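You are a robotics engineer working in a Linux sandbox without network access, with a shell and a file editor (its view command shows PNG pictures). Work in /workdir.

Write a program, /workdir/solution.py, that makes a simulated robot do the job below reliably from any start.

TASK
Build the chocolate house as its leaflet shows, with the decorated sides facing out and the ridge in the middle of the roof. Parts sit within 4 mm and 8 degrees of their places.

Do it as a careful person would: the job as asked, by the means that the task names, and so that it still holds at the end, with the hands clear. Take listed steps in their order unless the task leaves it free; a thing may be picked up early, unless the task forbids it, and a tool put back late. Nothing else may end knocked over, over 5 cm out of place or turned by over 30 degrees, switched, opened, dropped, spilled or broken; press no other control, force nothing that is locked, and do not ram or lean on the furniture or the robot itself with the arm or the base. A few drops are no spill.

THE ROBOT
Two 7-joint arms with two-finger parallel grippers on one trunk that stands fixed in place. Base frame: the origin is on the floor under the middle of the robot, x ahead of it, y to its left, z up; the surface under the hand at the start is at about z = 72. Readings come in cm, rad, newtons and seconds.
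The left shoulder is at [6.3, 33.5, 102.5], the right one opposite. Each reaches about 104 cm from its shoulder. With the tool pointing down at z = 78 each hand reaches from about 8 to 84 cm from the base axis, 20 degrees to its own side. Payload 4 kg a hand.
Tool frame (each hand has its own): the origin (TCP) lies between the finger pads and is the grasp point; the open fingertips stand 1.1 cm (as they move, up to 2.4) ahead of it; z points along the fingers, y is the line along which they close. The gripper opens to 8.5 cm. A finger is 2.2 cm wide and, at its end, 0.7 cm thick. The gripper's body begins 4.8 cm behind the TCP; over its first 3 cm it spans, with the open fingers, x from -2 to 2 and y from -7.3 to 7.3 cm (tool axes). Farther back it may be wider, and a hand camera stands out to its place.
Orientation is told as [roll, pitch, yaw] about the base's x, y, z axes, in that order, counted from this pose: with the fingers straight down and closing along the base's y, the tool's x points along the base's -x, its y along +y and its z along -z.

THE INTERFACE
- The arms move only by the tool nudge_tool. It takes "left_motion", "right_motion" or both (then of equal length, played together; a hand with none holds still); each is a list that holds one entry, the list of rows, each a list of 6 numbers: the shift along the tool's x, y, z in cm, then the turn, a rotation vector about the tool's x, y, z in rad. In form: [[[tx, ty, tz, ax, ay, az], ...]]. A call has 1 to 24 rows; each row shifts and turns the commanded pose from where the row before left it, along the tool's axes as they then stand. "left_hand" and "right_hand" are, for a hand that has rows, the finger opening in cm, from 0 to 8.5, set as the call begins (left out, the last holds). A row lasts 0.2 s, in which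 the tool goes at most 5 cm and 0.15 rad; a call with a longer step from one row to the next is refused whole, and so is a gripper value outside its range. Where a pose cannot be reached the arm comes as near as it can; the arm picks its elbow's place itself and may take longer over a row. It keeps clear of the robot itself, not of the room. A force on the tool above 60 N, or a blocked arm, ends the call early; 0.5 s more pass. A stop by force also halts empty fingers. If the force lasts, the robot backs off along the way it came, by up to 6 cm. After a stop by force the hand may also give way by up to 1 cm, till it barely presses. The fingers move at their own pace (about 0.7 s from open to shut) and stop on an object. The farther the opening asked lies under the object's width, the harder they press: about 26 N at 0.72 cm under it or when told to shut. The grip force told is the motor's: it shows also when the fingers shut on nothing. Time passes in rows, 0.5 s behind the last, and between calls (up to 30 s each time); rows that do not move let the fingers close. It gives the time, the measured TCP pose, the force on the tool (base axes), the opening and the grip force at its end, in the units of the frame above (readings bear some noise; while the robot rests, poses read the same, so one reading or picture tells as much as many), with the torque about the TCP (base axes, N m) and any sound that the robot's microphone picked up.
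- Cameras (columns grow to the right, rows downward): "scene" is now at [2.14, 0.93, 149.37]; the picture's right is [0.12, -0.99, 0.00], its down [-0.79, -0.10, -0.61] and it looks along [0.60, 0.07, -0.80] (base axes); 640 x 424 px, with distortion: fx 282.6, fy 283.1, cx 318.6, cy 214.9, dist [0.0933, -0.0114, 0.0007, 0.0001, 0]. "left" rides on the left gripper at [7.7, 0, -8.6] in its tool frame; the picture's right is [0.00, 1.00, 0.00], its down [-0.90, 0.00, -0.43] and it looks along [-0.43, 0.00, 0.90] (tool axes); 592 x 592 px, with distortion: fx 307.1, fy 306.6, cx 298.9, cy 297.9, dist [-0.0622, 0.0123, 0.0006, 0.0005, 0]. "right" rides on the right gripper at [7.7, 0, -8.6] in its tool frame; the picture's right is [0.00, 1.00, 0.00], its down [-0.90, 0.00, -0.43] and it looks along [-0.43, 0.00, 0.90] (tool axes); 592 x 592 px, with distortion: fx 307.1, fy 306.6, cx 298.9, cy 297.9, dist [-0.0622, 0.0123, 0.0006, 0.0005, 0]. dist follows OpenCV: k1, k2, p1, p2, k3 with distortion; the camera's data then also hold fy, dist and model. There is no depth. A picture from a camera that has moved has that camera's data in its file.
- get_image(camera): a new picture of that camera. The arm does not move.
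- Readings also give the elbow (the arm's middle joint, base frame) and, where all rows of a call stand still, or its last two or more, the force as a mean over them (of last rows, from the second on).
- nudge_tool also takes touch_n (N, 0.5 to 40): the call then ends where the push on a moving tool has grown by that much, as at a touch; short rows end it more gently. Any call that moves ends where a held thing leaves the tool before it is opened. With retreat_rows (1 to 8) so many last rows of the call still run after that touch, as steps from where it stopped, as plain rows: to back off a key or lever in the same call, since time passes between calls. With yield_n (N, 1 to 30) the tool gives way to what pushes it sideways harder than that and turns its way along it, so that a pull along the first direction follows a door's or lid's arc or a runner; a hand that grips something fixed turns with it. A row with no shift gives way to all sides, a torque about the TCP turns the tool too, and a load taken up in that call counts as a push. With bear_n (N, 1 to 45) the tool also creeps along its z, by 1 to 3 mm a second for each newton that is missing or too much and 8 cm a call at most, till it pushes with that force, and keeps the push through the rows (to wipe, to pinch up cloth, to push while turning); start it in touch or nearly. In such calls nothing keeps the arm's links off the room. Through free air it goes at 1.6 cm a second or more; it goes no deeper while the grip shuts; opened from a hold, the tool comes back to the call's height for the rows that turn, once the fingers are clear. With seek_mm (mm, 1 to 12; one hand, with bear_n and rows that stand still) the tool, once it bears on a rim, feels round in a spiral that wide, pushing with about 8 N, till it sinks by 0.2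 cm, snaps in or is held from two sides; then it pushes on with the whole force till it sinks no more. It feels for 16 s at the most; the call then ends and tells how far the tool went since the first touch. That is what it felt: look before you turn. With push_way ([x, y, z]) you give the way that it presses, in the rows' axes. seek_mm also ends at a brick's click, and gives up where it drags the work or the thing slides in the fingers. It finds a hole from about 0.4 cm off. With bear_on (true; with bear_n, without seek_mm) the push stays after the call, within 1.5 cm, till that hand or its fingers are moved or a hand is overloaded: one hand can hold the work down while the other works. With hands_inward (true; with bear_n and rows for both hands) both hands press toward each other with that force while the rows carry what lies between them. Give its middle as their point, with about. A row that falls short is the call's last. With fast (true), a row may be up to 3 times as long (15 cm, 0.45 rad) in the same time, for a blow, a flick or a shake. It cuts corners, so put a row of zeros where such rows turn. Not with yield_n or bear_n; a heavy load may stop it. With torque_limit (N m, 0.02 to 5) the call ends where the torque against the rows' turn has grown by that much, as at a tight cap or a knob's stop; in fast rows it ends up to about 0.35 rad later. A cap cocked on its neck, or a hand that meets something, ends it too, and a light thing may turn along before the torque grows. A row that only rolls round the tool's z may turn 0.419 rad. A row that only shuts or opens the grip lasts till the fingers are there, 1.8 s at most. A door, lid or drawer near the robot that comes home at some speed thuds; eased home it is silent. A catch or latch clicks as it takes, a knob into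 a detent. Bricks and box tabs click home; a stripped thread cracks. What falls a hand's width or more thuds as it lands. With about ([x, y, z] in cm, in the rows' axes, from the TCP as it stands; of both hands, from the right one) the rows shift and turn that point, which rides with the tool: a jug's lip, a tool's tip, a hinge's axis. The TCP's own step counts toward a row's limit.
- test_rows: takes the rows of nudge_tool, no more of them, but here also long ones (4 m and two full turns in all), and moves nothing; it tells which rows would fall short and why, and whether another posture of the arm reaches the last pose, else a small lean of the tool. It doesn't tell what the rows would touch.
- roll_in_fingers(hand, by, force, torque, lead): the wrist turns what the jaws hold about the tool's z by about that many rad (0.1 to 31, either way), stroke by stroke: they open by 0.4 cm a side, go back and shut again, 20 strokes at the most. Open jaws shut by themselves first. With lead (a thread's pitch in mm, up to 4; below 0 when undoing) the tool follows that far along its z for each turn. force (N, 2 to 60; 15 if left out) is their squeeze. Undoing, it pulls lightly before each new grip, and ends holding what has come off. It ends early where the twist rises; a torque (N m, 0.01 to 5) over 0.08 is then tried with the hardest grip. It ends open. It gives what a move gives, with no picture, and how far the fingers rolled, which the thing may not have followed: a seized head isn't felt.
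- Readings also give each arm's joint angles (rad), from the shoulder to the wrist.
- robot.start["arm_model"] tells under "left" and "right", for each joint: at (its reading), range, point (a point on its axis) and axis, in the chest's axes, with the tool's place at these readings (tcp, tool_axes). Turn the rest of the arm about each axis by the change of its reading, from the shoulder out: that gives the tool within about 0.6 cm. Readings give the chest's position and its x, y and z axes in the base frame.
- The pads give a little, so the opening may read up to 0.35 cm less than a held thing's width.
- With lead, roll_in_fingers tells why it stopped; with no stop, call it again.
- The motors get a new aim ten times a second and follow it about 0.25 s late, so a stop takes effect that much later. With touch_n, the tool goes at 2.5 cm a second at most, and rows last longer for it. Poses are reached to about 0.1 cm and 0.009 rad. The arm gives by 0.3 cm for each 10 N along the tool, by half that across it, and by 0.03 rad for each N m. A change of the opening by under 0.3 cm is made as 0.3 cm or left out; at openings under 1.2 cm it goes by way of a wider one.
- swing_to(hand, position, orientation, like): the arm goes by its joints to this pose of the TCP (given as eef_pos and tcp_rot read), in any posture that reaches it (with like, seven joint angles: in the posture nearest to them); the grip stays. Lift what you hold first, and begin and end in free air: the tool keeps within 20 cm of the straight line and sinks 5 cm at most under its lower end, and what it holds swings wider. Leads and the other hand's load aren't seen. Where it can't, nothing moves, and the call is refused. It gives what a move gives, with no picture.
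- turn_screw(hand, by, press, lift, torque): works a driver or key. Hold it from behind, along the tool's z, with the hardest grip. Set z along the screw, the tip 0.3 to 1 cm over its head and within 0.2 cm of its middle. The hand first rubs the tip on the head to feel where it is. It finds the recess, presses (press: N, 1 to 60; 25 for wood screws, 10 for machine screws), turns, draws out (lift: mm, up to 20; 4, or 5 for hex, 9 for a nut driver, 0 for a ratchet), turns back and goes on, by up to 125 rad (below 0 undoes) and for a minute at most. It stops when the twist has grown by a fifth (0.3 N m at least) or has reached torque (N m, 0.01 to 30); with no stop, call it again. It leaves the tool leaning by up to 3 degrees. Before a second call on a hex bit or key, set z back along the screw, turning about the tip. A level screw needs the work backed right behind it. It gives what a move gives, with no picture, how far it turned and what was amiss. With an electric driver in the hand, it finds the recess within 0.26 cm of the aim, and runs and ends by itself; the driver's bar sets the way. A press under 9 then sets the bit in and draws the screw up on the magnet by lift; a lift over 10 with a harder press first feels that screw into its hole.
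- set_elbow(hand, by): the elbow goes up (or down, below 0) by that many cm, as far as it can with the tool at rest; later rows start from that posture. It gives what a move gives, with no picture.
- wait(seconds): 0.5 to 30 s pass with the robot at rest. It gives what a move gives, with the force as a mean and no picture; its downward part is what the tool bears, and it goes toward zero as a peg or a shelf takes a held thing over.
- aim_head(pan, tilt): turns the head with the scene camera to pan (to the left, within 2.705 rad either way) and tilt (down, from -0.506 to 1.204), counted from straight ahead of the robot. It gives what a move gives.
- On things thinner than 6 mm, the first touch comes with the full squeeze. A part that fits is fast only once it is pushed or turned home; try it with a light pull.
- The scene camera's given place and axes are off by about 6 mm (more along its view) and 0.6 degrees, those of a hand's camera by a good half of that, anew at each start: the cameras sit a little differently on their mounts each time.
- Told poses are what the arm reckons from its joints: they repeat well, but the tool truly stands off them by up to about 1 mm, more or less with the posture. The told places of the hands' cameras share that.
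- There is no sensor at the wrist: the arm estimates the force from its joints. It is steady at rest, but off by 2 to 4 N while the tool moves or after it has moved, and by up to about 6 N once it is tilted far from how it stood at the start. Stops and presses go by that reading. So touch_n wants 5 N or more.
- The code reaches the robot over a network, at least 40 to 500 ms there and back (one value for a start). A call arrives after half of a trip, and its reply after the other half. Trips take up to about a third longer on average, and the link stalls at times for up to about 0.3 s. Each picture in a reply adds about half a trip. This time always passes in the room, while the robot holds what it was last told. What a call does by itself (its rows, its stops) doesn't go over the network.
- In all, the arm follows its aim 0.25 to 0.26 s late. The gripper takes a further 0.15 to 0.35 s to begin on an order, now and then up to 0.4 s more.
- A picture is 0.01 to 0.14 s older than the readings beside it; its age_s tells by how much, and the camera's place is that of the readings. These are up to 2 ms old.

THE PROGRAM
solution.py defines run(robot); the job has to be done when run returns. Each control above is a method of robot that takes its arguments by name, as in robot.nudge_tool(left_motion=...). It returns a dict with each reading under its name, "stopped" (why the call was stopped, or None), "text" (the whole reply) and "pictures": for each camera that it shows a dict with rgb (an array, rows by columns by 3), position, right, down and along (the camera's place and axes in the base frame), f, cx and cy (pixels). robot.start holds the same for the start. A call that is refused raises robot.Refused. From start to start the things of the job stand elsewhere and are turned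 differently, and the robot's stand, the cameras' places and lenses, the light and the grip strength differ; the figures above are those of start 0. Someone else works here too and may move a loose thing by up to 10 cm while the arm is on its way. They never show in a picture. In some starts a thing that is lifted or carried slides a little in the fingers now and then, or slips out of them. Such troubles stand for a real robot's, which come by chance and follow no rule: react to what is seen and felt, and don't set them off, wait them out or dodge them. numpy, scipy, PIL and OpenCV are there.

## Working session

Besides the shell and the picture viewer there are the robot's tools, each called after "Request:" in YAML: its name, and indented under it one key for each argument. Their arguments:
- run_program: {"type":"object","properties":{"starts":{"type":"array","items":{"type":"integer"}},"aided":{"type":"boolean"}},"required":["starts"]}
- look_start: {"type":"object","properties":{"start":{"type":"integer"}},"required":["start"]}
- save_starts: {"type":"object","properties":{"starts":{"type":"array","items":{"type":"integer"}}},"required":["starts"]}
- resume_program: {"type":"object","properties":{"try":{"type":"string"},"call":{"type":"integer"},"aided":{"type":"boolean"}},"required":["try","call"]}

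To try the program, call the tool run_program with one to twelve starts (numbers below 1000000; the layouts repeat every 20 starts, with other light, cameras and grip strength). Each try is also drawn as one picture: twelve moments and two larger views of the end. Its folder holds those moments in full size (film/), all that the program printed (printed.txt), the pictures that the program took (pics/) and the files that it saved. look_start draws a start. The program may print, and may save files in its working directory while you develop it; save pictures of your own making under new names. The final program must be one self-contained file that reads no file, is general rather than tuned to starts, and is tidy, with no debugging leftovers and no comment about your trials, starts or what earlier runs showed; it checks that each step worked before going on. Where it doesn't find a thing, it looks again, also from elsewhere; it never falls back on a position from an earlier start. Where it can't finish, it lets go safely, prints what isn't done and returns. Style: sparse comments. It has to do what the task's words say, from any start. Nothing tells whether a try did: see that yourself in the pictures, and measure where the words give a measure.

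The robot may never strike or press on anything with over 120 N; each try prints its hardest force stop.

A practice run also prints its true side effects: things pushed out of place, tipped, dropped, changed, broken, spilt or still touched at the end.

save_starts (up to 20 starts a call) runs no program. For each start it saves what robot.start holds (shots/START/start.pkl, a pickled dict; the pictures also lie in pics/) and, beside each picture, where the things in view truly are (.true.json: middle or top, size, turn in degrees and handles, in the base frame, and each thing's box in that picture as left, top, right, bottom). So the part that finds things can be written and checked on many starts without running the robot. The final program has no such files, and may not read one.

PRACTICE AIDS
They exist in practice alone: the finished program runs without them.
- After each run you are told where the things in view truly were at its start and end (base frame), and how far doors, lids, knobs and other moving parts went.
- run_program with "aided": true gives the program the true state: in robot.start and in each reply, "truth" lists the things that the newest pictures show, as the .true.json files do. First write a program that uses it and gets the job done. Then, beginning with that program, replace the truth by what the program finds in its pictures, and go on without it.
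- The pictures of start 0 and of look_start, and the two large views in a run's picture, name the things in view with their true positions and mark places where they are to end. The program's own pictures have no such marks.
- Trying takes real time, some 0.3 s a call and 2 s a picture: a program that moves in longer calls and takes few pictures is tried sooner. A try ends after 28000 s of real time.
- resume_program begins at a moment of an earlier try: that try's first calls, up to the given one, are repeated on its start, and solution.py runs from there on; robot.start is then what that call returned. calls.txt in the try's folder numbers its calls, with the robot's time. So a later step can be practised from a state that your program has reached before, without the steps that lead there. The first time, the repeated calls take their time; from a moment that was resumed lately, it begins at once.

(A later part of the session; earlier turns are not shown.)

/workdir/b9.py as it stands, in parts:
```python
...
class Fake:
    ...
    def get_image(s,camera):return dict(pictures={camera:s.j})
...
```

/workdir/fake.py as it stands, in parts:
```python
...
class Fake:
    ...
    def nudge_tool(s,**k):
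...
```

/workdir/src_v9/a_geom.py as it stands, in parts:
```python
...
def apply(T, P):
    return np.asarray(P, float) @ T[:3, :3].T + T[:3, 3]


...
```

```bash
cd /workdir && cat src/d_plan.py src/c_arm.py
```

```text
# ---------------------------------------------------------------- planning

class Grip:
    """The tool's pose on a part, the width it closes to, and the shift that frees the fingers."""

    def __init__(self, tip, ahead, closing, width, away, play=1.4, cost=0.0, pinch=0):
        self.pose = frame(np.array([np.cross(closing, ahead), closing, ahead]).T, tip - fingertip(width) * ahead)
        self.width, self.opening = width, round(min(8.5, width + play), 1)
        self.away, self.cost = shift(*(away @ self.pose[:3, :3])), cost
        self.direction, self.pinch = tuple(self.pose[:3, 1:3].round(3).ravel() + 0.0), pinch


# For each part: the axis along which the fingers close, the width there, the middle of what they press on, and a cost.
# A tree's rim has twenty sides; it spins in the fingers unless they lie on its flats.
PINCHES = {
    "wall": [(Y, 0.6, (0, 0, 2.0), 0)],
    "gable": [(Y, 0.6, (0, 0, 4.0), 0)],
    "door": [(X, 2.8, (0, 0, 2.1), 0), (Y, 0.6, (0, 0, 2.0), 1.5)],
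    "roof slab": [(Y, 0.6, (0, 0, 2.0), 0)],
    "ridge": [(X, 2.2, (0, 0, 4.0), 0), (Y, 2.2, (0, 0, 4.0), 0)],
    "tree": [(turn("z", yaw)[:3, 0], 3.55, (0, 0, 1.2), 0) for yaw in (9, 99)],
    "fence": [(X, 6.2, (0, 0, 1.3), 0), (Y, 0.6, (0, 0, 1.0), 1.5)],
}
# More of them for parts that have fallen.
SPARE_PINCHES = {
    "wall": [(Z, 5.7, (0, 0, 2.05), 0), (X, 5.4, (0, 0, -0.3), 2)]
    + [p for k in (-1, 1) for p in ((Z, 5.7, (k * 1.8, 0, 2.05), 0.5), (Z, 4.77, (k * 4.0, 0, 2.52), 1.5),
                                    (Y, 0.6, (k * 2.5, 0, 2.0), 1))],
    "gable": [(X, 6.0, (0, 0, -0.4), 0)]
    + [p for k in (-1, 1) for p in ((unit(k * X - Z), 0.6, (k * 5.4, 0, 4.7), 3), (Y, 0.6, (k * 2.8, 0, 3.0), 1))],
    "door": [(X, 2.8, (0, 0, 1.0), 0.3), (Z, 5.07, (0, 0, 1.73), 1), (X, 2.0, (0, 0, -0.3), 2)],
    "roof slab": [(Z, 6.9, (x, 0, 2.65), abs(x) / 4) for x in (0, -2.5, 2.5, -5, 5)]
    + [(Y, 0.6, (x, 0, z), 1) for x, z in ((-2.5, 2.65), (2.5, 2.65), (0, 5.2), (0, -0.2))],
    "ridge": [(X, 3.85, (0, y, 0.1), 2) for y in (0, -4, 4)],
    "tree": [(turn("z", yaw)[:3, 0], 3.55, (0, 0, 1.2), 0) for yaw in range(27, 180, 18) if yaw != 99],
    "fence": [(Z, 3.7, (x, 0, 1.05), 1.5) for x in (-0.65, 0.65)] + [(X, 4.0, (0, 0, -0.3), 2)],
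}


def pad_contact(shape, grip):
    """The area with which the weaker pad lies on the part."""
    tip = fingertip(grip.width)
    pad = np.array(list(product(np.arange(-1, 1.05, 0.1), [0], tip - np.arange(0.05, 3.3, 0.1))))
    areas = []
    for side in (-1, 1):
        P = apply(grip.pose, pad + side * (grip.width / 2 - 0.15) * Y)
        inside = np.maximum.reduceat(P @ shape.planes[:, :3].T + shape.planes[:, 3], shape.starts, axis=1).min(1) < 0
        areas.append(0.01 * inside.sum() * (inside[pad[:, 2] > tip - 1.6].any()))
    return min(areas)


def tips(name, closing, middle, ahead, cost, fallen):
    """Places for the fingertips when they come to the pinch along ahead, and the way on which they leave."""
    across = np.cross(closing, ahead)
    if closing is Y and name in TAB_LENGTH:
        outline = middle - ahead * (20 - SHAPES[name].cast(middle - 20 * ahead, ahead[None])[0][0])
        depths = (3.0, 2.0, 1.2) if fallen else [1.4 if cost else 3.0] * int(ahead[2] < 0.3)
        return [outline + depth * ahead for depth in depths], (4 + abs(ahead[0])) * Z if ahead[2] < -0.7 else -4.5 * ahead
    places = [middle + a * ahead + b * across for a in (1.3, 0.9, 0.5, 0.2) for b in (0, -0.7, 0.7)]
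    if fallen and name in TAB_LENGTH and abs(ahead[1]) > 0.4:
        # For a plate that lies flat, the fingertips' leading corner stops short of its far face.
        places += [middle + np.sign(ahead[1]) * (depth * Y - 1.1 * np.sign(across[1]) * across) + b * np.cross(closing, Y)
                   for depth in (0.22, 0.1, -0.04) for b in (0, -0.45, 0.45, -0.9, 0.9)]
    return places, 3.5 * Z if ahead[2] < -0.95 else -3.5 * ahead


@lru_cache(maxsize=None)
def grips(name, fallen=False):
    shape, found = SHAPES[name], []
    for k, (closing, width, middle, cost) in enumerate(PINCHES[name] + SPARE_PINCHES[name] * fallen):
        for degrees in (*range(-180, 180, 15), -8, 8):
            ahead = Rot.from_rotvec(np.radians(degrees) * closing).apply(Y if closing[2] else -Z).round(9)
            places, away = tips(name, closing, np.array(middle), ahead, cost, fallen)
            for tip in places:
                grip = Grip(tip, ahead, closing, width, away)
                area = pad_contact(shape, grip)
                if area > 0.17 and gap(gripper(round(width + 0.3, 1)), grip.pose, shape, np.eye(4), 0.2) > 0.1:
                    total = cost + 0.8 / area + 0.3 * abs((tip - middle) @ np.cross(closing, ahead))
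                    found += [Grip(tip, ahead, side * closing, width, away, play, total + 2 * (1.4 - play), k)
                              for side in (-1, 1) for play in (1.4, 0.7)[:1 + fallen]]
    return sorted(found, key=lambda grip: grip.cost)


def best_few(name, count, usable):
    """Of all the grips on a part, the best few usable ones for each pinch and direction."""
    found, counts = [], Counter()
    for grip in grips(name, True):
        if counts[grip.direction, grip.pinch] < count and usable(grip):
            counts[grip.direction, grip.pinch] += 1
            found.append(grip)
    return found


def free_grips(part, obstacles):
    """The grips on a loose part for which there is room."""
    def usable(grip):
        T = part.pose @ grip.pose
        return T[2, 2] < -0.1 and all(clearance([(gripper(w), T)], obstacles, 0.1) > 0.05 for w in (grip.opening, grip.width))

    return best_few(part.name, 3, usable)


@lru_cache(maxsize=None)
def top_grips(name):
    """The grips that leave the part's foot free."""
    return best_few(name, 3, lambda grip: grip.pose[2, 2] < -0.6 and grip.opening > grip.width + 1
                    and apply(grip.pose, gripper(grip.width).corners)[:, 2].min() > 0.1)


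def takeovers(name, hold, width):
    """The grips with which a part can be taken from a hand that stands at hold in the part's frame."""
    return (g for g in top_grips(name) if gap(gripper(g.opening), [g.pose, g.pose @ g.away], gripper(width), hold, 0.6) >= 0.5)


class Seat:
    """A pose on a board in which a part is to be let go, and the pose it then comes to rest in.
    Place is the place in the house that it fills, if any."""

    def __init__(self, board, local, rest, place=None, slotted=True, lead=(0, 0, 0), cost=0.0):
        self.board, self.local, self.rest, self.place = board, local, rest, place
        self.slotted, self.lead, self.cost = slotted, np.array(lead), cost

    @property
    def pose(self):
        return self.board.pose @ self.local

    @property
    def hover(self):
        return raised(self.pose, 1.25 if self.slotted else 0.9)

    @property
    def entry(self):
        return shift(*(self.board.pose[:3, :3] @ self.lead)) @ raised(self.hover, 0.3)


def seats(base, place, leans=(0,)):
    name, T = PLACES[place]
    if name == "roof slab":
        return [Seat(base, T @ propped(a) @ F, T @ F, place, False, cost=a / 40 + cost)
                for a in (0, 10, 21, 27, 33) for F, cost in ((np.eye(4), 0), (flipped(name, "y"), 3))]
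    lead = 0.6 * unit((T[:3, 3] - HOUSE_Y * Y) * (1, 1, 0))
    return [Seat(base, S @ turn("x", lean), S, place, name != "ridge", lead, abs(lean) / 2)
            for S in (T @ turn("z", a) for a in SYMMETRY.get(name, [0])) for lean in (leans if name in TAB_LENGTH else [0])]


def spare_seats(part, things):
    """The free slots of the holders that take the part, to grip it anew there."""
    found = []
    for holder in things:
        for name, x, y in STOCK.get(holder.name, []):
            fits = name == part.name or TAB_LENGTH.get(part.name, 99) < TAB_LENGTH.get(name, 0)
            if fits and not any(t.parent is holder and near(t.local, spot(x, y), 2, 360) for t in things):
                found += [Seat(holder, spot(x, y, a), spot(x, y, a), cost=4.0) for a in SYMMETRY.get(part.name, (0, 180))]
    return found


def niches(part, base, things):
    """The poses in which the part would rest in the house or in a holder, where no other is."""
    found = [seat for place, (name, _) in enumerate(PLACES) if name == part.name for seat in seats(base, place) if not seat.cost]
    poses = [seat.board.pose @ seat.rest for seat in found + spare_seats(part, things)]
    return [T for T in poses if all(norm(apply(T, part.shape.centre) - t.middle) > 2 for t in things)]


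def effort(arm, poses):
    """Joint angles for the tool's poses, and how awkward each is."""
    lean = np.degrees(np.arccos(np.clip(-poses[:, 2, 2], -1, 1)))
    q, margin = np.zeros((len(poses), 7)), np.zeros(len(poses))
    if (lean < 100).any():
        q[lean < 100], margin[lean < 100] = arm.solve(poses[lean < 100])
    cost = (lean / 50) ** 2 + 12 * np.maximum(0, 0.45 - margin) ** 2 + 3 * np.maximum(0, q[:, 0] - 0.6) ** 2
    return q, np.where(margin > 0.05, cost, np.inf)


def squeeze_cost(arm, T, beyond, grip, q, obstacles):
    """What it costs to work at T: the open fingers come or go there, and the tool also passes the poses beyond."""
    way = np.array([T, *between(T, T @ grip.away, 3), *beyond])
    room = clearance([(gripper(grip.width), T), (gripper(grip.opening), way)], obstacles, 0.7)
    if room < 0.05:
        return np.inf
    joints, margin = arm.solve(way[[0, 3, -1]], q)
    if margin.min() < 0.03 or clearance(arm.bodies(T, joints[0])[-2:], obstacles, 0.7) < 0.5:
        return np.inf
    return 4 * (0.7 - room) ** 2


def cheapest(bounds, extra):
    """The index and total of the least bounds[index] + extra(index), asking for as few extras as it can."""
    best, least = None, np.inf
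    for flat in np.argsort(bounds, axis=None):
        index = np.unravel_index(flat, bounds.shape)
        if bounds[index] >= least - 0.1:
            break
        total = bounds[index] + extra(*index)
        if total < least:
            best, least = index, total
    return best, least


def meetings(arm, obstacles):
    """Poses in free air, with joint angles and cost, in which the arm can hold its part out to the other hand."""
    shape, in_hand = arm.load
    turns = Rot.random(500, random_state=0).as_matrix()
    starts = np.array([frame(R, (x, 0, TABLE_Z + 19)) @ shift(*-shape.centre) for R in turns for x in (40, 48)])
    tools = starts @ inv(in_hand)
    inward = -tools[:, 1, 2] * arm.outward
    starts, tools = starts[inward > 0.3], tools[inward > 0.3]
    q, cost = effort(arm, tools)
    good = (k for k in np.argsort(cost)
            if cost[k] < 4 and clearance(arm.bodies(tools[k], q[k], load=arm.load), obstacles, 3) >= 3)
    return [(starts[k], q[k], cost[k]) for k in islice(good, 60)]


def beside(part, thing):
    """Whether the thing is near enough to be in the way of a hand at the part."""
    return gap(part.shape, part.pose, thing.shape, thing.pose, 8) < 8


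def runs_into(part, poses, thing):
    resting = min(0, gap(part.shape, part.pose, thing.shape, thing.pose, 0.1))
    return gap(part.shape, poses, thing.shape, thing.pose, 0.1) < resting - 0.15


def covered(part, things):
    """Whether something rests on the part."""
    return any(runs_into(part, [raised(part.pose, height) for height in (0.4, 0.8, 1.2)], t) for t in things if t.name in PINCHES)


class Plan:
    """A grip with which the arm gets a part from where it is, even the other hand, to one of the seats.
    Without seats, it is a grip to pick the part up and hand it over."""

    def __init__(self, arm, part, choices, obstacles):
        self.arm, self.part, self.cost, self.watched = arm, part, np.inf, False
        held, giver = arm.held is part, arm.other if arm.other.held is part else None
        others = [t for t in obstacles if t is not part]
        options = [arm.grip] if held else free_grips(part, others) if part.loose else grips(part.name)
        if giver:
            hold = inv(part.pose) @ giver.pose
            options = list(takeovers(part.name, hold, giver.grip.width))
            starts = meetings(giver, others)
        elif not held and covered(part, others):
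            return
        else:
            # A plate has play in its slot: leaning it there gives the arm some more reach.
            leans = (0, -4, 4, -7, 7) if part.name in ("gable", "roof slab") and part.root.name in STOCK else (0,)
            starts = [(part.pose @ turn("x", lean), lean, abs(lean) / 4) for lean in leans]
        if not options or not starts:
            return
        G = np.array([inv(part.pose) @ arm.pose] if held else [g.pose for g in options])
        _, kinds, alike = np.unique([g.direction for g in options], True, True, axis=0)

        def efforts(poses):
            q, cost = effort(arm, (np.array(poses)[:, None] @ G[kinds]).reshape(-1, 4, 4))
            return q.reshape(len(poses), -1, 7)[:, alike.ravel()], cost.reshape(len(poses), -1)[:, alike.ravel()]

        @lru_cache(maxsize=None)
        def picking(k, g):
            T, q = starts[k][0] @ G[g], pick_q[k, g]
            if giver:
                arms = ghosts(giver.bodies(starts[k][0] @ hold, starts[k][1]))
                return squeeze_cost(arm, T, [T @ shift(z=-8)], options[g], q, others + arms)
            return 0.0 if held else squeeze_cost(arm, T, [raised(T, 1.5)], options[g], q, others)

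        @lru_cache(maxsize=None)
        def putting(s, g):
            if not choices:
                return 0.0 if any(takeovers(part.name, G[g], options[g].width)) else np.inf
            seat = choices[s]
            eye = apply(seat.hover @ G[g], arm.camera[:3, 3])
            sight = apply(seat.hover, part.shape.centre) - eye
            blind = trace([(t.shape, t.pose) for t in others], eye, unit(sight)[None])[1][0] < norm(sight)
            return 1.5 * blind + squeeze_cost(arm, seat.pose @ G[g], [seat.entry @ G[g]], options[g], put_q[s, g], others)

        pick_q, pick = (arm.joints[None, None], np.zeros((1, 1))) if held else efforts([start[0] for start in starts])
        put_q, put = efforts([seat.pose for seat in choices]) if choices else (pick_q[:1], np.zeros((1, len(G))))
        pick = pick + [g.cost for g in options] + [[start[2]] for start in starts]
        for ahead in part.tried:
            pick += 2 * ((part.pose @ G)[:, :3, 2] @ ahead > 0.9)
        put = put + ([[seat.cost] for seat in choices] or 0) + abs(part.pose[1, 3] - arm.points[1, 1]) / 40

        def extra(k, s, g):
            return picking(k, g) + putting(s, g) if picking(k, g) < np.inf else np.inf

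        best, self.cost = cheapest(pick[:, None] + put, extra)
        if best:
            k, s, g = best
            self.grip, self.seat = options[g], choices[s] if choices else None
            self.pick_q, self.put_q = pick_q[k, g], put_q[s, g]
            self.lean, self.meeting = (0, (starts[k][0] @ hold, starts[k][1])) if giver else (starts[k][1], None)


class Push:
    """Shut fingers push a thing by a level step, at a point of it; the boards go along. The tool's path is given
    in the thing's frame. Arm is None if neither can do it."""

    def __init__(self, arms, thing, point, step, boards, obstacles):
        self.arm, self.thing, self.step, self.boards = None, thing, step, boards
        self.result = shift(*step) @ thing.pose
        way, others = unit(step), [t for t in obstacles if t is not thing]
        heading = frame(np.array([way, np.cross(Z, way), Z]).T)
        turns = [heading @ turn("x", sideways) @ turn("y", ahead) @ turn("z", yaw) @ frame(DOWN)
                 for sideways, ahead, yaw in product((0, -20, 20, -40, 40), (0, -15, 15, -30, 30), range(0, 360, 90))]
        corners = [apply(T, list(product((-1.1, 1.1), (-0.8, 0.8), [fingertip(0)]))) for T in turns]
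        for depth, back in product((1.0, 0.6, 0.35, 0.15), (0.3, 0.7)):
            poses = np.array([shift(*point - way * (back + (P @ way).max()) - Z * (depth + P[:, 2].min())) @ T
                              for T, P in zip(turns, corners)])
            options = [(cost, arm, T, q) for arm in arms for T, q, cost in zip(poses, *effort(arm, poses)) if cost < np.inf]
            for _, arm, T, q in sorted(options, key=first):
                end = shift(*step + back * way) @ T
                path = [T @ shift(z=-3), T, *between(T, end, 8), end @ shift(z=-3)]
                if (gap(gripper(0), path[:2], thing.shape, thing.pose, 0.2) > 0.1
                        and clearance(arm.bodies(path, q, 0), others, 0.2) > 0.1 and arm.solve(end, q)[1][0] > 0):
                    self.arm, self.q, self.path = arm, q, inv(thing.pose) @ path
                    return


def best_push(arms, part, things, view):
    """The push that is likeliest to make room for gripping a fallen part; None if there is none.
    The part stays where the view shows the table."""
    others = [t for t in things if t is not part]

    def helps(push):
        moved = copy(push.thing)
        moved.set_down(push.result)
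        scene = [moved if t is push.thing else t for t in things]
        return any(Plan(arm, scene[things.index(part)], [], scene).cost < np.inf for arm in arms)

    def gain(push):
        before, after = (sum(gap(push.thing.shape, T, t.shape, t.pose, 5) for t in (others if push.thing is part else [part]))
                         for T in (push.thing.pose, push.result))
        return after - before - 0.2 * norm(push.step)

    found = [Push(arms, t, apply(t.pose, (0, -6.5, 5.5)), 3 * t.pose[:3, 1], [t], things)
             for t in others if t.name == "leaflet" and t.leeway > 3 and beside(part, t)]
    points = apply(part.pose, part.shape.points)
    ways = [k * unit(axis * (1, 1, 0)) for axis in part.pose[:3, :3].T if abs(axis[2]) < 0.75 for k in (-1, 1)]
    for way in (way for way in ways if way @ part.pushed > -0.7):
        line = points[abs((points - part.middle) @ np.cross(way, Z)) < 0.7]
        for length in (2, 3, 5, 8, 11, 14):
            path = between(part.pose, shift(*way * length) @ part.pose, 2 * length)
            met = [t for t in others if runs_into(part, path, t)]
            if any(t.name not in ("base", *STOCK) or length > t.leeway for t in met) or view.strange(points + way * length):
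                break
            found.append(Push(arms, part, line[(line @ way).argmin()], way * length, met, things))
            if not found[-1].arm:
                break
    found = sorted((push for push in found if push.arm), key=lambda push: norm(push.step) * (push.thing is part))
    return next(filter(helps, found), None) or max(found, key=gain, default=None)


def ghosts(bodies):
    return [Thing("ghost", poses[0], shape=shape) for shape, poses in bodies]


def exits(arm, T, q, obstacles, berth, opening=None, height=0.0):
    """Poses in free air that the tool gets to in a straight line from T, those nearest to the height first."""
    ahead = np.arctan2(*(arm.points[1] - T[:3, 3])[1::-1])
    sideways = [(0, 0)] + [(r * np.cos(ahead + a), r * np.sin(ahead + a))
                           for r, angles in ((3.5, (0, 1, -1, 2, -2, 3)), (8, (0, 1, -1)), (14, (0,))) for a in angles]
    steps = sorted(((*side, up) for side in sideways for up in (0, 2.5, 5, 8, 11, 15, 20)),
                   key=lambda s: 1.5 * norm(s[:2]) + abs(s[2] - height) + 9 * (s[2] < height))
    ends = np.array([shift(*step) @ T for step in steps])
    needed = min(0.4, clearance(arm.bodies(T, q, opening, arm.load), obstacles, 0.5) - 0.05)
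    for end, joints, margin in zip(ends, *arm.solve(ends, q)):
        if margin > 0 and clearance(arm.bodies(end, joints, opening, arm.load), obstacles, berth) >= berth:
            way = between(T, end, int(apart(T, end)[0]) + 1)
            if clearance(arm.bodies(way, [q, joints], opening, arm.load), obstacles, 0.5) >= needed:
                yield end, joints


def sweep(arm, start, q0, end, q1):
    """The tool's poses, and the joint angles, on the way by the joints from one posture to another."""
    count = int(max(apart(start, end)[0] / 1.9, apart(start, end)[1] / 3.8, abs(q1 - q0).max() / 0.065)) + 1
    share = np.arange(count + 1)[:, None] / count
    q = q0 + share * (q1 - q0)
    T = arm.forward(q)[0]
    a, b = untwist(inv(T[0]) @ start), untwist(inv(T[-1]) @ end)
    return np.array([t @ twist(a + s * (b - a)) for t, s in zip(T, share)]), q


def route(arm, goal, q, obstacles, opening=None):
    """A clear way through free air from near the tool to near the goal, and the posture at its end."""
    berth = 1.5 if arm.held else 2.5
    if clearance(arm.bodies(goal, q, opening, arm.load), obstacles, 0.5) < 0.5:
        return None
    outs = list(islice(exits(arm, arm.pose, arm.joints, obstacles, berth), 0, 24, 3))
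    ins = list(islice(exits(arm, goal, q, obstacles, berth, opening), 0, 24, 3))

    def length(A, B):
        """With a part in the hand, a step toward the table's front edge counts more."""
        return apart(A, B)[0] + 2 * max(0, (A - B)[0, 3]) * bool(arm.held)

    pairs = sorted(product(outs, ins), key=lambda p: length(arm.pose, p[0][0]) + length(goal, p[1][0]))
    stops = np.array([shift(x, y * arm.outward, z) @ arm.pose for y in (15, 30, 0) for z in (0, 12) for x in (0, -12, 12)])
    detours = [[(T, joints)] for T, joints, margin in zip(stops, *arm.solve(stops, arm.joints)) if margin > 0.05]
    for via, count in [([], 64), ([(arm.parked, arm.PARKED)], 24)] + [(via, 3) for via in detours]:
        for out, into in pairs[:count]:
            stops = [out, *via, into]
            poses, joints = (np.concatenate(a) for a in zip(*[sweep(arm, *a, *b) for a, b in zip(stops, stops[1:])]))
            if clearance(arm.bodies(poses, joints, opening, arm.load), obstacles, berth) >= berth - 0.3:
                return np.array([*poses[:-1:2], poses[-1]]), into[1]
    return None


def viewpoints(arm, target, distances, elevations):
    """Poses of the tool from which its camera sees the target beside the fingers, the easiest first."""
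    poses = np.array([shift(*target) @ turn("z", azimuth) @ turn("y", -90 - elevation) @ turn("z", roll)
                      @ shift(z=-distance) @ turn("x", -12) @ inv(arm.camera)
                      for azimuth, elevation, distance, roll in product(
                          range(0, 360, 20), elevations, distances, range(0, 360, 90))])
    q, cost = effort(arm, poses)
    return [(poses[k], q[k], cost[k]) for k in np.argsort(cost) if cost[k] < np.inf]

# ---------------------------------------------------------------- arms

def limb(a, b, radius):
    ball = unit(np.array([v for v in product((-1, 0, 1), repeat=3) if np.abs(v).sum() in (1, 3)], float)) * radius
    return Shape([(ROBOT, np.vstack([a + ball, b + ball]))], 2.0)


class Arm:
    EASY = np.array([0, 0.5, 0, 1.5, 0, 1.0, 0])
    PARKED = np.array([-0.45, 0.1, 0, 1.75, 0, 1.29, 0])

    def __init__(self, robot, side):
        self.robot, self.side, self.other = robot, side, None
        start, model = robot.start, robot.start["arm_model"][side]
        chest = frame(np.array(start["chest axes"]).T, start["chest position"])
        self.zero, self.limits = np.array(model["at"]), np.array(model["range"])
        self.points, self.axes = apply(chest, model["point"]), unit(np.array(model["axis"]) @ chest[:3, :3].T)
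        self.screws = np.zeros((7, 4, 4))
        self.screws[:, :3, :3] = np.cross(np.eye(3), self.axes[:, None])
        self.screws[:, :3, 3] = np.cross(self.points, self.axes)
        self.tool = chest @ frame(Rot.from_matrix(np.array(model["tool_axes"]).T).as_matrix(), model["tcp"])
        self.links = [Thing("limb", np.eye(4), shape=limb(self.points[k], self.points[k + 2], 6.8), berth=1.0)
                      for k in (1, 3)]
        self.outward, self.parked = np.sign(self.points[1, 1]), self.forward(self.PARKED[None])[0][0]
        self.hand = Thing("hand", np.eye(4), berth=2.0)
        self.mount = Thing("mount", np.eye(4))
        self.held = self.grip = None
        self.calibrated = False
        self.read(start)
        self.lens = Picture(start["pictures"][side])
        self.camera = inv(self.pose) @ self.lens.told

    @property
    def pose(self):
        return self.hand.local

    def read(self, reply):
        turned, position, self.width, joints = (reply[f"{self.side}_{key}"] for key in (
            "tcp_rot", "eef_pos", "width", "joint angles"))
        self.hand.local = frame(Rot.from_euler("xyz", turned).as_matrix() @ DOWN, position)
        self.hand.shape = gripper(round(float(np.clip(self.width, 0, 8.5)), 1))
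        self.joints = np.array(joints)
        for link, M in zip(self.links, self.forward(self.joints[None])[1][0, [2, 4]]):
            link.local = M

    def forward(self, q):
        """The tool's pose at each set of joint angles, and how the links have moved."""
        angle = (q - self.zero)[..., None, None]
        M = np.eye(4) + np.sin(angle) * self.screws + (1 - np.cos(angle)) * (self.screws @ self.screws)
        for j in range(1, 7):
            M[:, j] = M[:, j - 1] @ M[:, j]
        return M[:, 6] @ self.tool, M

    def solve(self, poses, like=None):
        """Joint angles for each pose, and how far they are from their limits (below 0: out of reach)."""
        poses = np.reshape(poses, (-1, 4, 4))
        q = np.zeros((len(poses), 7)) + (self.EASY if like is None else like)
        low, high = self.limits.T
        free = np.array([0] * 6 + [10.0 if like is None else 0])
        for k in range(40 if like is None else 20):
            T, M = self.forward(q)
            error = np.c_[(poses - T)[:, :3, 3] / 30,
                          Rot.from_matrix(poses[:, :3, :3] @ T[:, :3, :3].transpose(0, 2, 1)).as_rotvec()]
            moving = M @ self.screws @ undone(M)
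            Jt = np.concatenate([(moving @ T[:, None, :, 3:])[..., :3, 0] / 30, moving[..., [2, 0, 1], [1, 2, 0]]], 2)
            J = Jt.transpose(0, 2, 1)
            ease = (np.array([0.1, 0.05, 0.5, 0.05, 0.1, 0.1, 0.02]) * (self.EASY - q)
                    + np.maximum(0, low + 0.5 - q) - np.maximum(0, q - high + 0.5)) * (like is None and 3 < k < 32)
            step = ease + (Jt @ np.linalg.solve(J @ Jt + 2e-3 * np.eye(6), error[..., None] - J @ ease[..., None]))[..., 0]
            if like is not None and abs(error).max() < 1e-4:
                break
            q = np.clip(q + step * np.minimum(1, 0.5 / (abs(step).max(1, keepdims=True) + 1e-9)), low - free, high + free)
            q[:, 6] = (q[:, 6] + np.pi) % (2 * np.pi) - np.pi
        margin = np.minimum(q - low - (0, 0, 0, 0.2, 0, 0, 0), high - q)
        return q, np.where(norm(error, axis=1) < 0.004, margin.min(1), -1.0)

    def bodies(self, poses, q, opening=None, load=None):
        """The arm's shapes with their poses; load is a carried shape with its pose in the tool's frame."""
        poses, M = np.reshape(poses, (-1, 4, 4)), self.forward(np.reshape(q, (-1, 7)))[1]
        bodies = [(self.hand.shape if opening is None else gripper(opening), poses)]
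        if load:
            bodies.append((load[0], poses @ load[1]))
        return bodies + [(self.links[0].shape, M[:, 2]), (self.links[1].shape, M[:, 4])]

    @property
    def load(self):
        return self.held and (self.held.shape, inv(self.pose) @ self.held.pose)

    def call(self, control, **arguments):
        """Returns whether the motion ran to its end. Fingers that begin to close on a held part may come to rest first."""
        reply = getattr(self.robot, control)(**arguments)
        stopped = reply["stopped"]
        if self.held and reply[f"{self.side}_width"] < self.width - 0.2:
            reply = self.robot.wait(seconds=1)
        for arm in (self, self.other):
            arm.read(reply)
        for arm in (self, self.other):
            if arm.held and arm.width < 0.25:
                part = arm.let_go()
                part.lost = True
                raise Trouble(f"the {part.name} slipped out of the fingers")
        return not stopped

    def move(self, poses, step=4.0, opening=None, **options):
        """Leads the tool through the poses in rows of at most step cm; returns whether it got there."""
        rows, at = [], self.pose
        for T in np.reshape(poses, (-1, 4, 4)):
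            v = untwist(inv(at) @ T)
            count = int(max(norm(v[:3]) / step, norm(v[3:]) / min(0.14, 0.06 * step))) + 1
            rows += [np.r_[Rot.from_rotvec(-v[3:] * k / count).apply(v[:3]), v[3:]] / count for k in range(count)]
            at = T
        if opening is not None:
            options[f"{self.side}_hand"] = opening
        return all(self.call("nudge_tool", **{f"{self.side}_motion": [np.array(rows[k:k + 24]).tolist()]}, **options)
                   for k in range(0, len(rows), 24))

    def swing(self, T, q):
        try:
            return self.call("swing_to", hand=self.side, position=T[:3, 3].tolist(), like=q.tolist(),
                             orientation=Rot.from_matrix(T[:3, :3] @ DOWN).as_euler("xyz").tolist())
        except self.robot.Refused:
            return False

    def set_fingers(self, opening):
        self.call("nudge_tool", **{f"{self.side}_motion": [[[0.0] * 6] * 4], f"{self.side}_hand": opening})

    def let_go(self):
        part, self.held = self.held, None
        part.set_down(part.pose)
        return part

    def both(self):
        return [(t.shape, t.pose) for arm in (self, self.other) for t in (arm.hand, *arm.links)]

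    def picture(self):
        return Picture(self.robot.get_image(camera=self.side)["pictures"][self.side], self.mount, self.both())
```

```bash
cd /workdir && sed -n 268,312p runs/036_start1389/calls.txt | cut -c1-220; ls runs/036_start1389
```

```text
268 491.6 s nudge_tool
269 493.3 s nudge_tool
270 493.4 s get_image
271 493.5 s get_image
272 499.8 s nudge_tool
273 502.6 s nudge_tool
274 505.6 s nudge_tool
275 505.7 s get_image
276 507.5 s nudge_tool
277 511.1 s nudge_tool
278 511.2 s get_image
279 513.5 s nudge_tool
280 514.7 s nudge_tool
281 514.8 s get_image
282 517.6 s nudge_tool
283 523.0 s nudge_tool
284 526.7 s nudge_tool
285 529.2 s nudge_tool
286 529.3 s get_image
287 529.4 s get_image
288 538.0 s nudge_tool
289 538.0 s get_image
290 538.2 s get_image
291 544.2 s nudge_tool
292 546.3 s nudge_tool
293 547.2 s nudge_tool
294 547.3 s get_image
295 547.5 s get_image
296 553.1 s nudge_tool
297 554.9 s nudge_tool
298 555.9 s nudge_tool
299 556.0 s get_image
300 556.1 s get_image
301 562.4 s nudge_tool
302 562.5 s get_image
303 562.6 s get_image
304 568.1 s nudge_tool
305 569.9 s nudge_tool
306 570.8 s nudge_tool
307 570.9 s get_image
308 571.0 s get_image
309 578.0 s nudge_tool
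310 578.1 s get_image
311 578.2 s get_image
312 587.4 s nudge_tool
calls.txt
film
film.png
pics
printed.txt
solution.py
```

```bash
cd /workdir && cat > solution.py <<'E'
import numpy as np
from scipy.spatial.transform import Rotation as Rot
np.set_printoptions(precision=2,suppress=True)
def run(robot):
    def show(tag,full=False):
        o=robot.get_image(camera='left');T=o['truth'];p=np.array(o['left_eef_pos'])
        t=min((x for x in T if 'tree' in x['name']),key=lambda x:np.linalg.norm(x['centre']-p));b=[x for x in T if 'base' in x['name']][0]
        R=Rot.from_euler('z',b['yaw'],degrees=True)
        print(tag,'tree in base',R.inv().apply(np.array(t['centre'])-b['centre']),'yaw',t['yaw']-b['yaw'],'tilt',t['tilt'],'tcp',p,'F',o['left_ft_force'],'w',o['left_width'])
        if full:print(t,b,o['left_tcp_rot'])
        return o
    o=show('hover',True);R=Rot.from_euler('xyz',o['left_tcp_rot']).as_matrix()@np.diag([-1.,1,-1])
    for k in range(8):
        r=robot.nudge_tool(left_motion=[[list(-0.15*R[2])+[0,0,0],[0]*6,[0]*6]]);show(k)
        if r['left_ft_force'][2]-o['left_ft_force'][2]>12:break
    robot.get_image(camera='right');robot.get_image(camera='scene')
E
```

```text
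(no output)
```

Request:
resume_program:
  try: "036_start1389"
  call: 291
  aided: true

```text
start 1389: the program crashed; ended at 544 s after 1 calls; force stops 0; side effects: house tree is still touched; picture: runs/037_start1389/film.png
truly, at the start (base frame, cm): chocolate house base middle [46.1, 6.9, 72.8], turned 86.0 degrees; chocolate gable middle [52.3, -14.2, 78.0], turned -62.0 degrees; chocolate gable middle [46.1, -17.5, 78.0], turned -62.0 degrees; chocolate wall middle [39.9, -20.8, 75.6], turned -62.0 degrees; chocolate wall middle [33.7, -24.1, 75.6], turned -62.0 degrees; chocolate door middle [40.6, 27.6, 75.3], turned -85.0 degrees; chocolate tree middle [33.6, 26.5, 76.4], turned -85.0 degrees; chocolate tree middle [29.2, 33.9, 76.4], turned -85.0 degrees; chocolate fence middle [39.9, 35.6, 74.7], turned -85.0 degrees; chocolate fence middle [34.7, 35.1, 74.7], turned -85.0 degrees; chocolate roof slab middle [52.8, 33.6, 76.2], turned -85.0 degrees; chocolate roof slab middle [46.3, 32.9, 76.2], turned -85.0 degrees; chocolate ridge middle [27.8, 6.4, 74.2], turned -31.0 degrees; chocolate house leaflet middle [71.8, 30.0, 85.3], turned -83.0 degrees; roof holder middle [41.6, 32.5, 72.8], turned -85.0 degrees; wall holder middle [43.0, -19.2, 72.8], turned -62.0 degrees
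truly, at the end (base frame, cm): chocolate house base middle [46.1, 6.9, 72.8], turned 86.0 degrees; chocolate gable middle [39.4, 7.4, 78.0], turned -94.0 degrees; chocolate gable middle [48.7, 6.7, 78.0], turned 86.0 degrees; chocolate wall middle [43.8, 2.9, 75.6], turned -4.0 degrees; chocolate door middle [49.9, 6.6, 75.3], turned 86.0 degrees; chocolate tree middle [48.1, -1.5, 77.8], turned 177.0 degrees; chocolate tree middle [29.2, 33.8, 76.4], turned -85.0 degrees; chocolate fence middle [39.9, 35.5, 74.7], turned -85.0 degrees; chocolate fence middle [34.7, 35.1, 74.7], turned -85.0 degrees; chocolate roof slab middle [44.0, 4.5, 80.7], turned -4.0 degrees; chocolate roof slab middle [44.3, 9.6, 80.7], turned 176.0 degrees; chocolate ridge middle [44.3, 7.0, 84.8], turned 86.0 degrees; wall holder middle [43.0, -19.2, 72.8], turned -62.0 degrees; tea towel middle [81.8, -7.9, 72.1], its own corners [[96.6, -20.0, 72.2], [94.2, 5.9, 72.1], [68.0, 3.8, 72.1], [70.4, -22.1, 72.1]], 100% lying open; roof holder middle [41.6, 32.5, 72.8], turned -85.0 degrees; chocolate house leaflet middle [71.8, 30.0, 85.3], turned -83.0 degrees
Traceback (most recent call last):
  File "solution.py", line 12, in run
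    o=show('hover',True);R=Rot.from_euler('xyz',o['left_tcp_rot']).as_matrix()@np.diag([-1.,1,-1])
  File "solution.py", line 6, in show
    o=robot.get_image(camera='left');T=o['truth'];p=np.array(o['left_eef_pos'])
                                                             ~^^^^^^^^^^^^^^^^
KeyError: 'left_eef_pos'
```

```bash
cd /workdir && cat > solution.py <<'E'
import numpy as np
from scipy.spatial.transform import Rotation as Rot
np.set_printoptions(precision=2,suppress=True)
def run(robot):
    def show(tag,o):
        T=robot.get_image(camera='left')['truth'];p=np.array(o['left_eef_pos'])
        t=min((x for x in T if 'tree' in x['name']),key=lambda x:np.linalg.norm(x['centre']-p));b=[x for x in T if 'base' in x['name']][0]
        R=Rot.from_euler('z',b['yaw'],degrees=True)
        print(tag,'tree',R.inv().apply(np.array(t['centre'])-b['centre']),'yaw',t['yaw']-b['yaw'],'tilt',t['tilt'],'tcp',p,'F',o['left_ft_force'],o['left_ft_torque'],'w',o['left_width'],o['stopped'])
    o=robot.wait(seconds=.5);show('hover',o);R=Rot.from_euler('xyz',o['left_tcp_rot']).as_matrix()@np.diag([-1.,1,-1]);print(R,o['left_joint angles'],o['right_eef_pos'])
    r=robot.nudge_tool(left_motion=[[list(-0.18*R[2])+[0,0,0]]*7],touch_n=6);show('touch',r)
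    r=robot.nudge_tool(left_motion=[[list((np.array(o['left_eef_pos'])-r['left_eef_pos'])@R/2)+[0,0,0]]*2]);show('up',r)
    for k in range(8):
        r=robot.nudge_tool(left_motion=[[list(-0.16*R[2])+[0,0,0],[0]*6,[0]*6]]);show(k,r)
        if r['left_ft_force'][2]-o['left_ft_force'][2]>14:break
    robot.get_image(camera='right');robot.get_image(camera='scene')
E
```

```text
(no output)
```

Request:
resume_program:
  try: "036_start1389"
  call: 291
  aided: true

```text
start 1389: the program ran to its end; ended at 560 s after 24 calls; force stops 0; side effects: house tree is still touched; picture: runs/038_start1389/film.png
truly, at the start (base frame, cm): chocolate house base middle [46.1, 6.9, 72.8], turned 86.0 degrees; chocolate gable middle [52.3, -14.2, 78.0], turned -62.0 degrees; chocolate gable middle [46.1, -17.5, 78.0], turned -62.0 degrees; chocolate wall middle [39.9, -20.8, 75.6], turned -62.0 degrees; chocolate wall middle [33.7, -24.1, 75.6], turned -62.0 degrees; chocolate door middle [40.6, 27.6, 75.3], turned -85.0 degrees; chocolate tree middle [33.6, 26.5, 76.4], turned -85.0 degrees; chocolate tree middle [29.2, 33.9, 76.4], turned -85.0 degrees; chocolate fence middle [39.9, 35.6, 74.7], turned -85.0 degrees; chocolate fence middle [34.7, 35.1, 74.7], turned -85.0 degrees; chocolate roof slab middle [52.8, 33.6, 76.2], turned -85.0 degrees; chocolate roof slab middle [46.3, 32.9, 76.2], turned -85.0 degrees; chocolate ridge middle [27.8, 6.4, 74.2], turned -31.0 degrees; chocolate house leaflet middle [71.8, 30.0, 85.3], turned -83.0 degrees; roof holder middle [41.6, 32.5, 72.8], turned -85.0 degrees; wall holder middle [43.0, -19.2, 72.8], turned -62.0 degrees
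truly, at the end (base frame, cm): chocolate house base middle [46.1, 6.9, 72.8], turned 86.0 degrees; chocolate gable middle [39.4, 7.3, 78.0], turned -94.0 degrees; chocolate gable middle [48.8, 6.7, 78.0], turned 86.0 degrees; chocolate wall middle [43.8, 2.9, 75.6], turned -4.0 degrees; chocolate door middle [49.9, 6.6, 75.3], turned 86.0 degrees; chocolate tree middle [48.1, -1.5, 77.2], turned 177.0 degrees; chocolate tree middle [29.2, 33.8, 76.4], turned -85.0 degrees; chocolate fence middle [39.9, 35.5, 74.7], turned -85.0 degrees; chocolate fence middle [34.7, 35.1, 74.7], turned -85.0 degrees; chocolate roof slab middle [44.0, 4.5, 80.7], turned -4.0 degrees; chocolate roof slab middle [44.3, 9.6, 80.7], turned 176.0 degrees; chocolate ridge middle [44.3, 7.0, 84.8], turned 86.0 degrees; wall holder middle [43.0, -19.2, 72.8], turned -62.0 degrees; tea towel middle [81.8, -7.9, 72.1], its own corners [[96.6, -20.0, 72.2], [94.2, 5.9, 72.1], [68.0, 3.8, 72.1], [70.4, -22.1, 72.1]], 100% lying open; roof holder middle [41.6, 32.5, 72.8], turned -85.0 degrees; chocolate house leaflet middle [71.8, 30.0, 85.3], turned -83.0 degrees
hover tree [-8.24 -2.58  5.  ] yaw 91.0 tilt 1 tcp [48.2  -2.17 78.26] F [-0.1, -1.5, 0.9] [0.2, -0.07, 0.16] w 3.48 None
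[[ 0.09 -1.   -0.03]
 [-0.96 -0.09  0.25]
 [-0.25  0.01 -0.97]] [0.787, 0.979, 0.01, 1.192, 0.162, 1.176, 0.623] [57.5, -28.31, 89.2]
touch tree [-8.24 -2.58  4.4 ] yaw 91.0 tilt 1 tcp [48.2  -2.18 77.66] F [0.5, -0.3, 0.1] [0.21, 0.05, 0.19] w 3.48 stopped in row 7 (left hand): the force on the tool changed by as much as was asked; the commanded pose now lies on the row's line, as far along as the tool got
up tree [-8.24 -2.58  5.  ] yaw 91.0 tilt 1 tcp [48.2  -2.19 78.25] F [0.4, -0.6, -0.6] [0.16, 0.02, 0.16] w 3.48 None
0 tree [-8.24 -2.58  4.9 ] yaw 91.0 tilt 1 tcp [48.2  -2.18 78.12] F [0.4, -0.9, -0.1] [0.16, 0.02, 0.08] w 3.48 None
1 tree [-8.24 -2.58  4.7 ] yaw 91.0 tilt 1 tcp [48.2  -2.2  77.95] F [0.1, -1.0, -0.1] [0.18, 0.02, 0.14] w 3.48 None
2 tree [-8.24 -2.58  4.6 ] yaw 91.0 tilt 1 tcp [48.23 -2.23 77.82] F [0.6, -1.3, 0.4] [0.25, 0.02, 0.12] w 3.48 None
3 tree [-8.24 -2.58  4.5 ] yaw 91.0 tilt 1 tcp [48.24 -2.24 77.67] F [0.0, -0.4, 3.0] [0.22, 0.03, 0.19] w 3.48 None
4 tree [-8.24 -2.58  4.4 ] yaw 91.0 tilt 1 tcp [48.23 -2.22 77.65] F [-0.4, 0.0, 5.2] [0.25, 0.05, 0.19] w 3.48 None
5 tree [-8.24 -2.58  4.4 ] yaw 91.0 tilt 1 tcp [48.22 -2.22 77.64] F [-0.9, 0.4, 7.1] [0.27, 0.06, 0.17] w 3.48 None
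6 tree [-8.24 -2.58  4.4 ] yaw 91.0 tilt 1 tcp [48.22 -2.22 77.64] F [-1.7, 1.2, 10.6] [0.28, 0.09, 0.17] w 3.48 None
7 tree [-8.24 -2.58  4.4 ] yaw 91.0 tilt 1 tcp [48.22 -2.21 77.62] F [-2.2, 1.6, 12.3] [0.29, 0.13, 0.17] w 3.48 None
```

```bash
cd /workdir && cat > solution.py <<'E'
import numpy as np
from scipy.spatial.transform import Rotation as Rot
np.set_printoptions(precision=2,suppress=True)
def run(robot):
    o=r=robot.wait(seconds=.5);R=Rot.from_euler('xyz',o['left_tcp_rot']).as_matrix()@np.diag([-1.,1,-1]);p0=np.array(o['left_eef_pos']);n=0
    for dy in (0,.12,.24,.36,-.12,-.24):
        for dx in (-.36,-.24,-.12,0,.12,.24):
            r=robot.nudge_tool(left_motion=[[list((p0+(dx,dy,0)-r['left_eef_pos'])@R/2)+[0,0,0]]*2])
            r=robot.nudge_tool(left_motion=[[list((p0+(dx,dy,-1.25)-r['left_eef_pos'])@R/7)+[0,0,0]]*7],touch_n=6);d=r['left_eef_pos']-p0;print(d,end=' ')
            if d[2]<-1 and n<1:
                n+=1;print([(x['centre'],x['yaw'],x['tilt']) for x in robot.get_image(camera='left')['truth'] if 'tree' in x['name'] or 'base' in x['name']]);robot.get_image(camera='right')
            r=robot.nudge_tool(left_motion=[[list(-d[2]*R[2]/2)+[0,0,0]]*2])
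        print()
E
```

```text
(no output)
```

Request:
resume_program:
  try: "036_start1389"
  call: 291
  aided: true

```text
start 1389: the program ran to its end; ended at 682 s after 111 calls; force stops 0; side effects: house tree is still touched; picture: runs/039_start1389/film.png
truly, at the start (base frame, cm): chocolate house base middle [46.1, 6.9, 72.8], turned 86.0 degrees; chocolate gable middle [52.3, -14.2, 78.0], turned -62.0 degrees; chocolate gable middle [46.1, -17.5, 78.0], turned -62.0 degrees; chocolate wall middle [39.9, -20.8, 75.6], turned -62.0 degrees; chocolate wall middle [33.7, -24.1, 75.6], turned -62.0 degrees; chocolate door middle [40.6, 27.6, 75.3], turned -85.0 degrees; chocolate tree middle [33.6, 26.5, 76.4], turned -85.0 degrees; chocolate tree middle [29.2, 33.9, 76.4], turned -85.0 degrees; chocolate fence middle [39.9, 35.6, 74.7], turned -85.0 degrees; chocolate fence middle [34.7, 35.1, 74.7], turned -85.0 degrees; chocolate roof slab middle [52.8, 33.6, 76.2], turned -85.0 degrees; chocolate roof slab middle [46.3, 32.9, 76.2], turned -85.0 degrees; chocolate ridge middle [27.8, 6.4, 74.2], turned -31.0 degrees; chocolate house leaflet middle [71.8, 30.0, 85.3], turned -83.0 degrees; roof holder middle [41.6, 32.5, 72.8], turned -85.0 degrees; wall holder middle [43.0, -19.2, 72.8], turned -62.0 degrees
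truly, at the end (base frame, cm): chocolate house base middle [46.0, 7.1, 72.8], turned 86.0 degrees; chocolate gable middle [39.3, 7.6, 78.0], turned -94.0 degrees; chocolate gable middle [48.6, 6.9, 78.0], turned 86.0 degrees; chocolate wall middle [43.7, 3.1, 75.6], turned -4.0 degrees; chocolate door middle [49.8, 6.9, 75.3], turned 86.0 degrees; chocolate tree middle [48.4, -1.7, 77.8], turned 176.0 degrees; chocolate tree middle [29.2, 33.8, 76.4], turned -85.0 degrees; chocolate fence middle [39.9, 35.5, 74.7], turned -85.0 degrees; chocolate fence middle [34.7, 35.1, 74.7], turned -85.0 degrees; chocolate roof slab middle [43.9, 4.7, 80.7], turned -4.0 degrees; chocolate roof slab middle [44.2, 9.8, 80.7], turned 176.0 degrees; chocolate ridge middle [44.2, 7.3, 84.8], turned 86.0 degrees; wall holder middle [43.0, -19.2, 72.8], turned -62.0 degrees; tea towel middle [81.8, -7.9, 72.1], its own corners [[96.6, -20.0, 72.2], [94.2, 5.9, 72.1], [68.0, 3.8, 72.1], [70.4, -22.1, 72.1]], 100% lying open; roof holder middle [41.6, 32.5, 72.8], turned -85.0 degrees; chocolate house leaflet middle [71.8, 30.0, 85.3], turned -83.0 degrees
[-0.36 -0.05 -0.46] [-0.13  0.   -1.17] [([46.1, 6.9, 72.8], 86.0, 0), ([48.0, -1.5, 76.6], 176.0, 2), ([29.2, 33.8, 76.4], -85.0, 0)]
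[-0.12 -0.03 -0.62] [ 0.02 -0.03 -0.48] [ 0.15 -0.04 -0.48] [ 0.29 -0.01 -0.49] 
[-0.4   0.09 -0.45] [-0.19  0.07 -1.16] [-0.14  0.09 -1.25] [-0.09  0.15 -1.21] [ 0.13  0.1  -0.51] [ 0.24  0.11 -0.5 ] 
[-0.34  0.2  -0.48] [-0.17  0.18 -1.14] [-0.21  0.24 -1.15] [ 0.    0.14 -0.52] [ 0.15  0.21 -0.51] [ 0.26  0.17 -0.48] 
[-0.34  0.4  -0.48] [-0.27  0.25 -1.24] [-0.2   0.3  -1.16] [-0.01  0.32 -0.5 ] [ 0.21  0.36 -0.48] [ 0.27  0.33 -0.5 ] 
[-0.35 -0.1  -0.47] [-0.22 -0.19 -0.47] [-0.12 -0.16 -0.49] [ 0.06 -0.16 -0.47] [ 0.16 -0.1  -0.48] [ 0.25 -0.15 -0.47] 
[-0.33 -0.26 -0.47] [-0.23 -0.27 -0.49] [-0.09 -0.25 -0.5 ] [-0.01 -0.26 -0.49] [ 0.11 -0.25 -0.48] [ 0.24 -0.24 -0.49]
```

```bash
cd /workdir && cp final_v9.py solution.py && python3 - <<'E'
import glob,re,collections
C=collections.defaultdict(collections.Counter);big=[]
for f in sorted(glob.glob('runs/0[1-3]*/log.txt')):
    if int(f[5:8])<14:continue
    name=None
    for l in open(f):
        m=re.search(r'PUT#\d+ (roof slab|\w+)',l)
        if m:name,n=m[1],0
        elif name and 'changed by as much' in l:n+=1
        elif name and (' DONE' in l or 'TROUBLE' in l):
            C[name][n]+=1
            if n>1:big.append((f[5:-8],l.split()[0][1:],name,n,'DONE' in l))
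            name=None
for k in C:print(k,sorted(C[k].items()))
print(big)
E
for d in runs/03[56]*; do echo -n "$(basename $d) $(wc -l < $d/calls.txt); "; done
```

```text
wall [(0, 107), (1, 3), (2, 1), (3, 2)]
gable [(0, 100), (1, 3), (2, 5)]
door [(0, 54), (1, 1), (2, 3), (4, 1)]
roof slab [(0, 103)]
ridge [(0, 56), (1, 1)]
tree [(0, 88), (1, 28), (3, 2), (4, 3), (7, 1), (10, 15)]
fence [(0, 104), (2, 1), (3, 1), (4, 1), (5, 1)]
[('014_start36', '70', 'wall', 2, True), ('014_start40', '152', 'gable', 2, True), ('014_start41', '122', 'gable', 2, True), ('014_start44', '101', 'wall', 3, True), ('015_start46', '108', 'wall', 3, True), ('015_start46', '470', 'tree', 4, True), ('015_start50', '511', 'fence', 5, False), ('015_start51', '467', 'tree', 10, False), ('015_start51', '499', 'tree', 3, True), ('015_start51', '617', 'tree', 10, True), ('015_start54', '197', 'gable', 2, True), ('015_start54', '419', 'fence', 4, True), ('017_start56', '441', 'tree', 10, False), ('017_start57', '368', 'tree', 4, True), ('017_start58', '405', 'fence', 3, True), ('017_start60', '502', 'tree', 10, False), ('017_start60', '577', 'tree', 10, False), ('017_start60', '653', 'tree', 10, False), ('017_start60', '689', 'tree', 3, True), ('018_start68', '195', 'door', 4, True), ('018_start72', '173', 'gable', 2, True), ('022_start312', '201', 'gable', 2, True), ('030_start55', '185', 'door', 2, True), ('030_start65', '175', 'door', 2, True), ('030_start65', '399', 'fence', 2, True), ('030_start71', '399', 'tree', 4, False), ('030_start71', '495', 'tree', 10, False), ('030_start71', '566', 'tree', 10, False), ('030_start71', '707', 'tree', 10, False), ('030_start71', '784', 'tree', 10, False), ('030_start72', '223', 'door', 2, True), ('031_start71', '153', 'tree', 7, True), ('031_start71', '458',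 'tree', 10, False), ('031_start71', '528', 'tree', 10, False), ('031_start71', '609', 'tree', 10, False), ('031_start71', '682', 'tree', 10, False), ('031_start71', '767', 'tree', 10, False)]
035_start1010 379; 035_start1031 388; 035_start1052 362; 035_start1073 382; 035_start1094 379; 035_start1115 402; 035_start1136 384; 035_start1157 363; 035_start1178 457; 035_start1199 376; 036_start1200 372; 036_start1221 364; 036_start1242 386; 036_start1263 439; 036_start1284 371; 036_start1305 454; 036_start1326 408; 036_start1347 394; 036_start1368 385; 036_start1389 785; 
```

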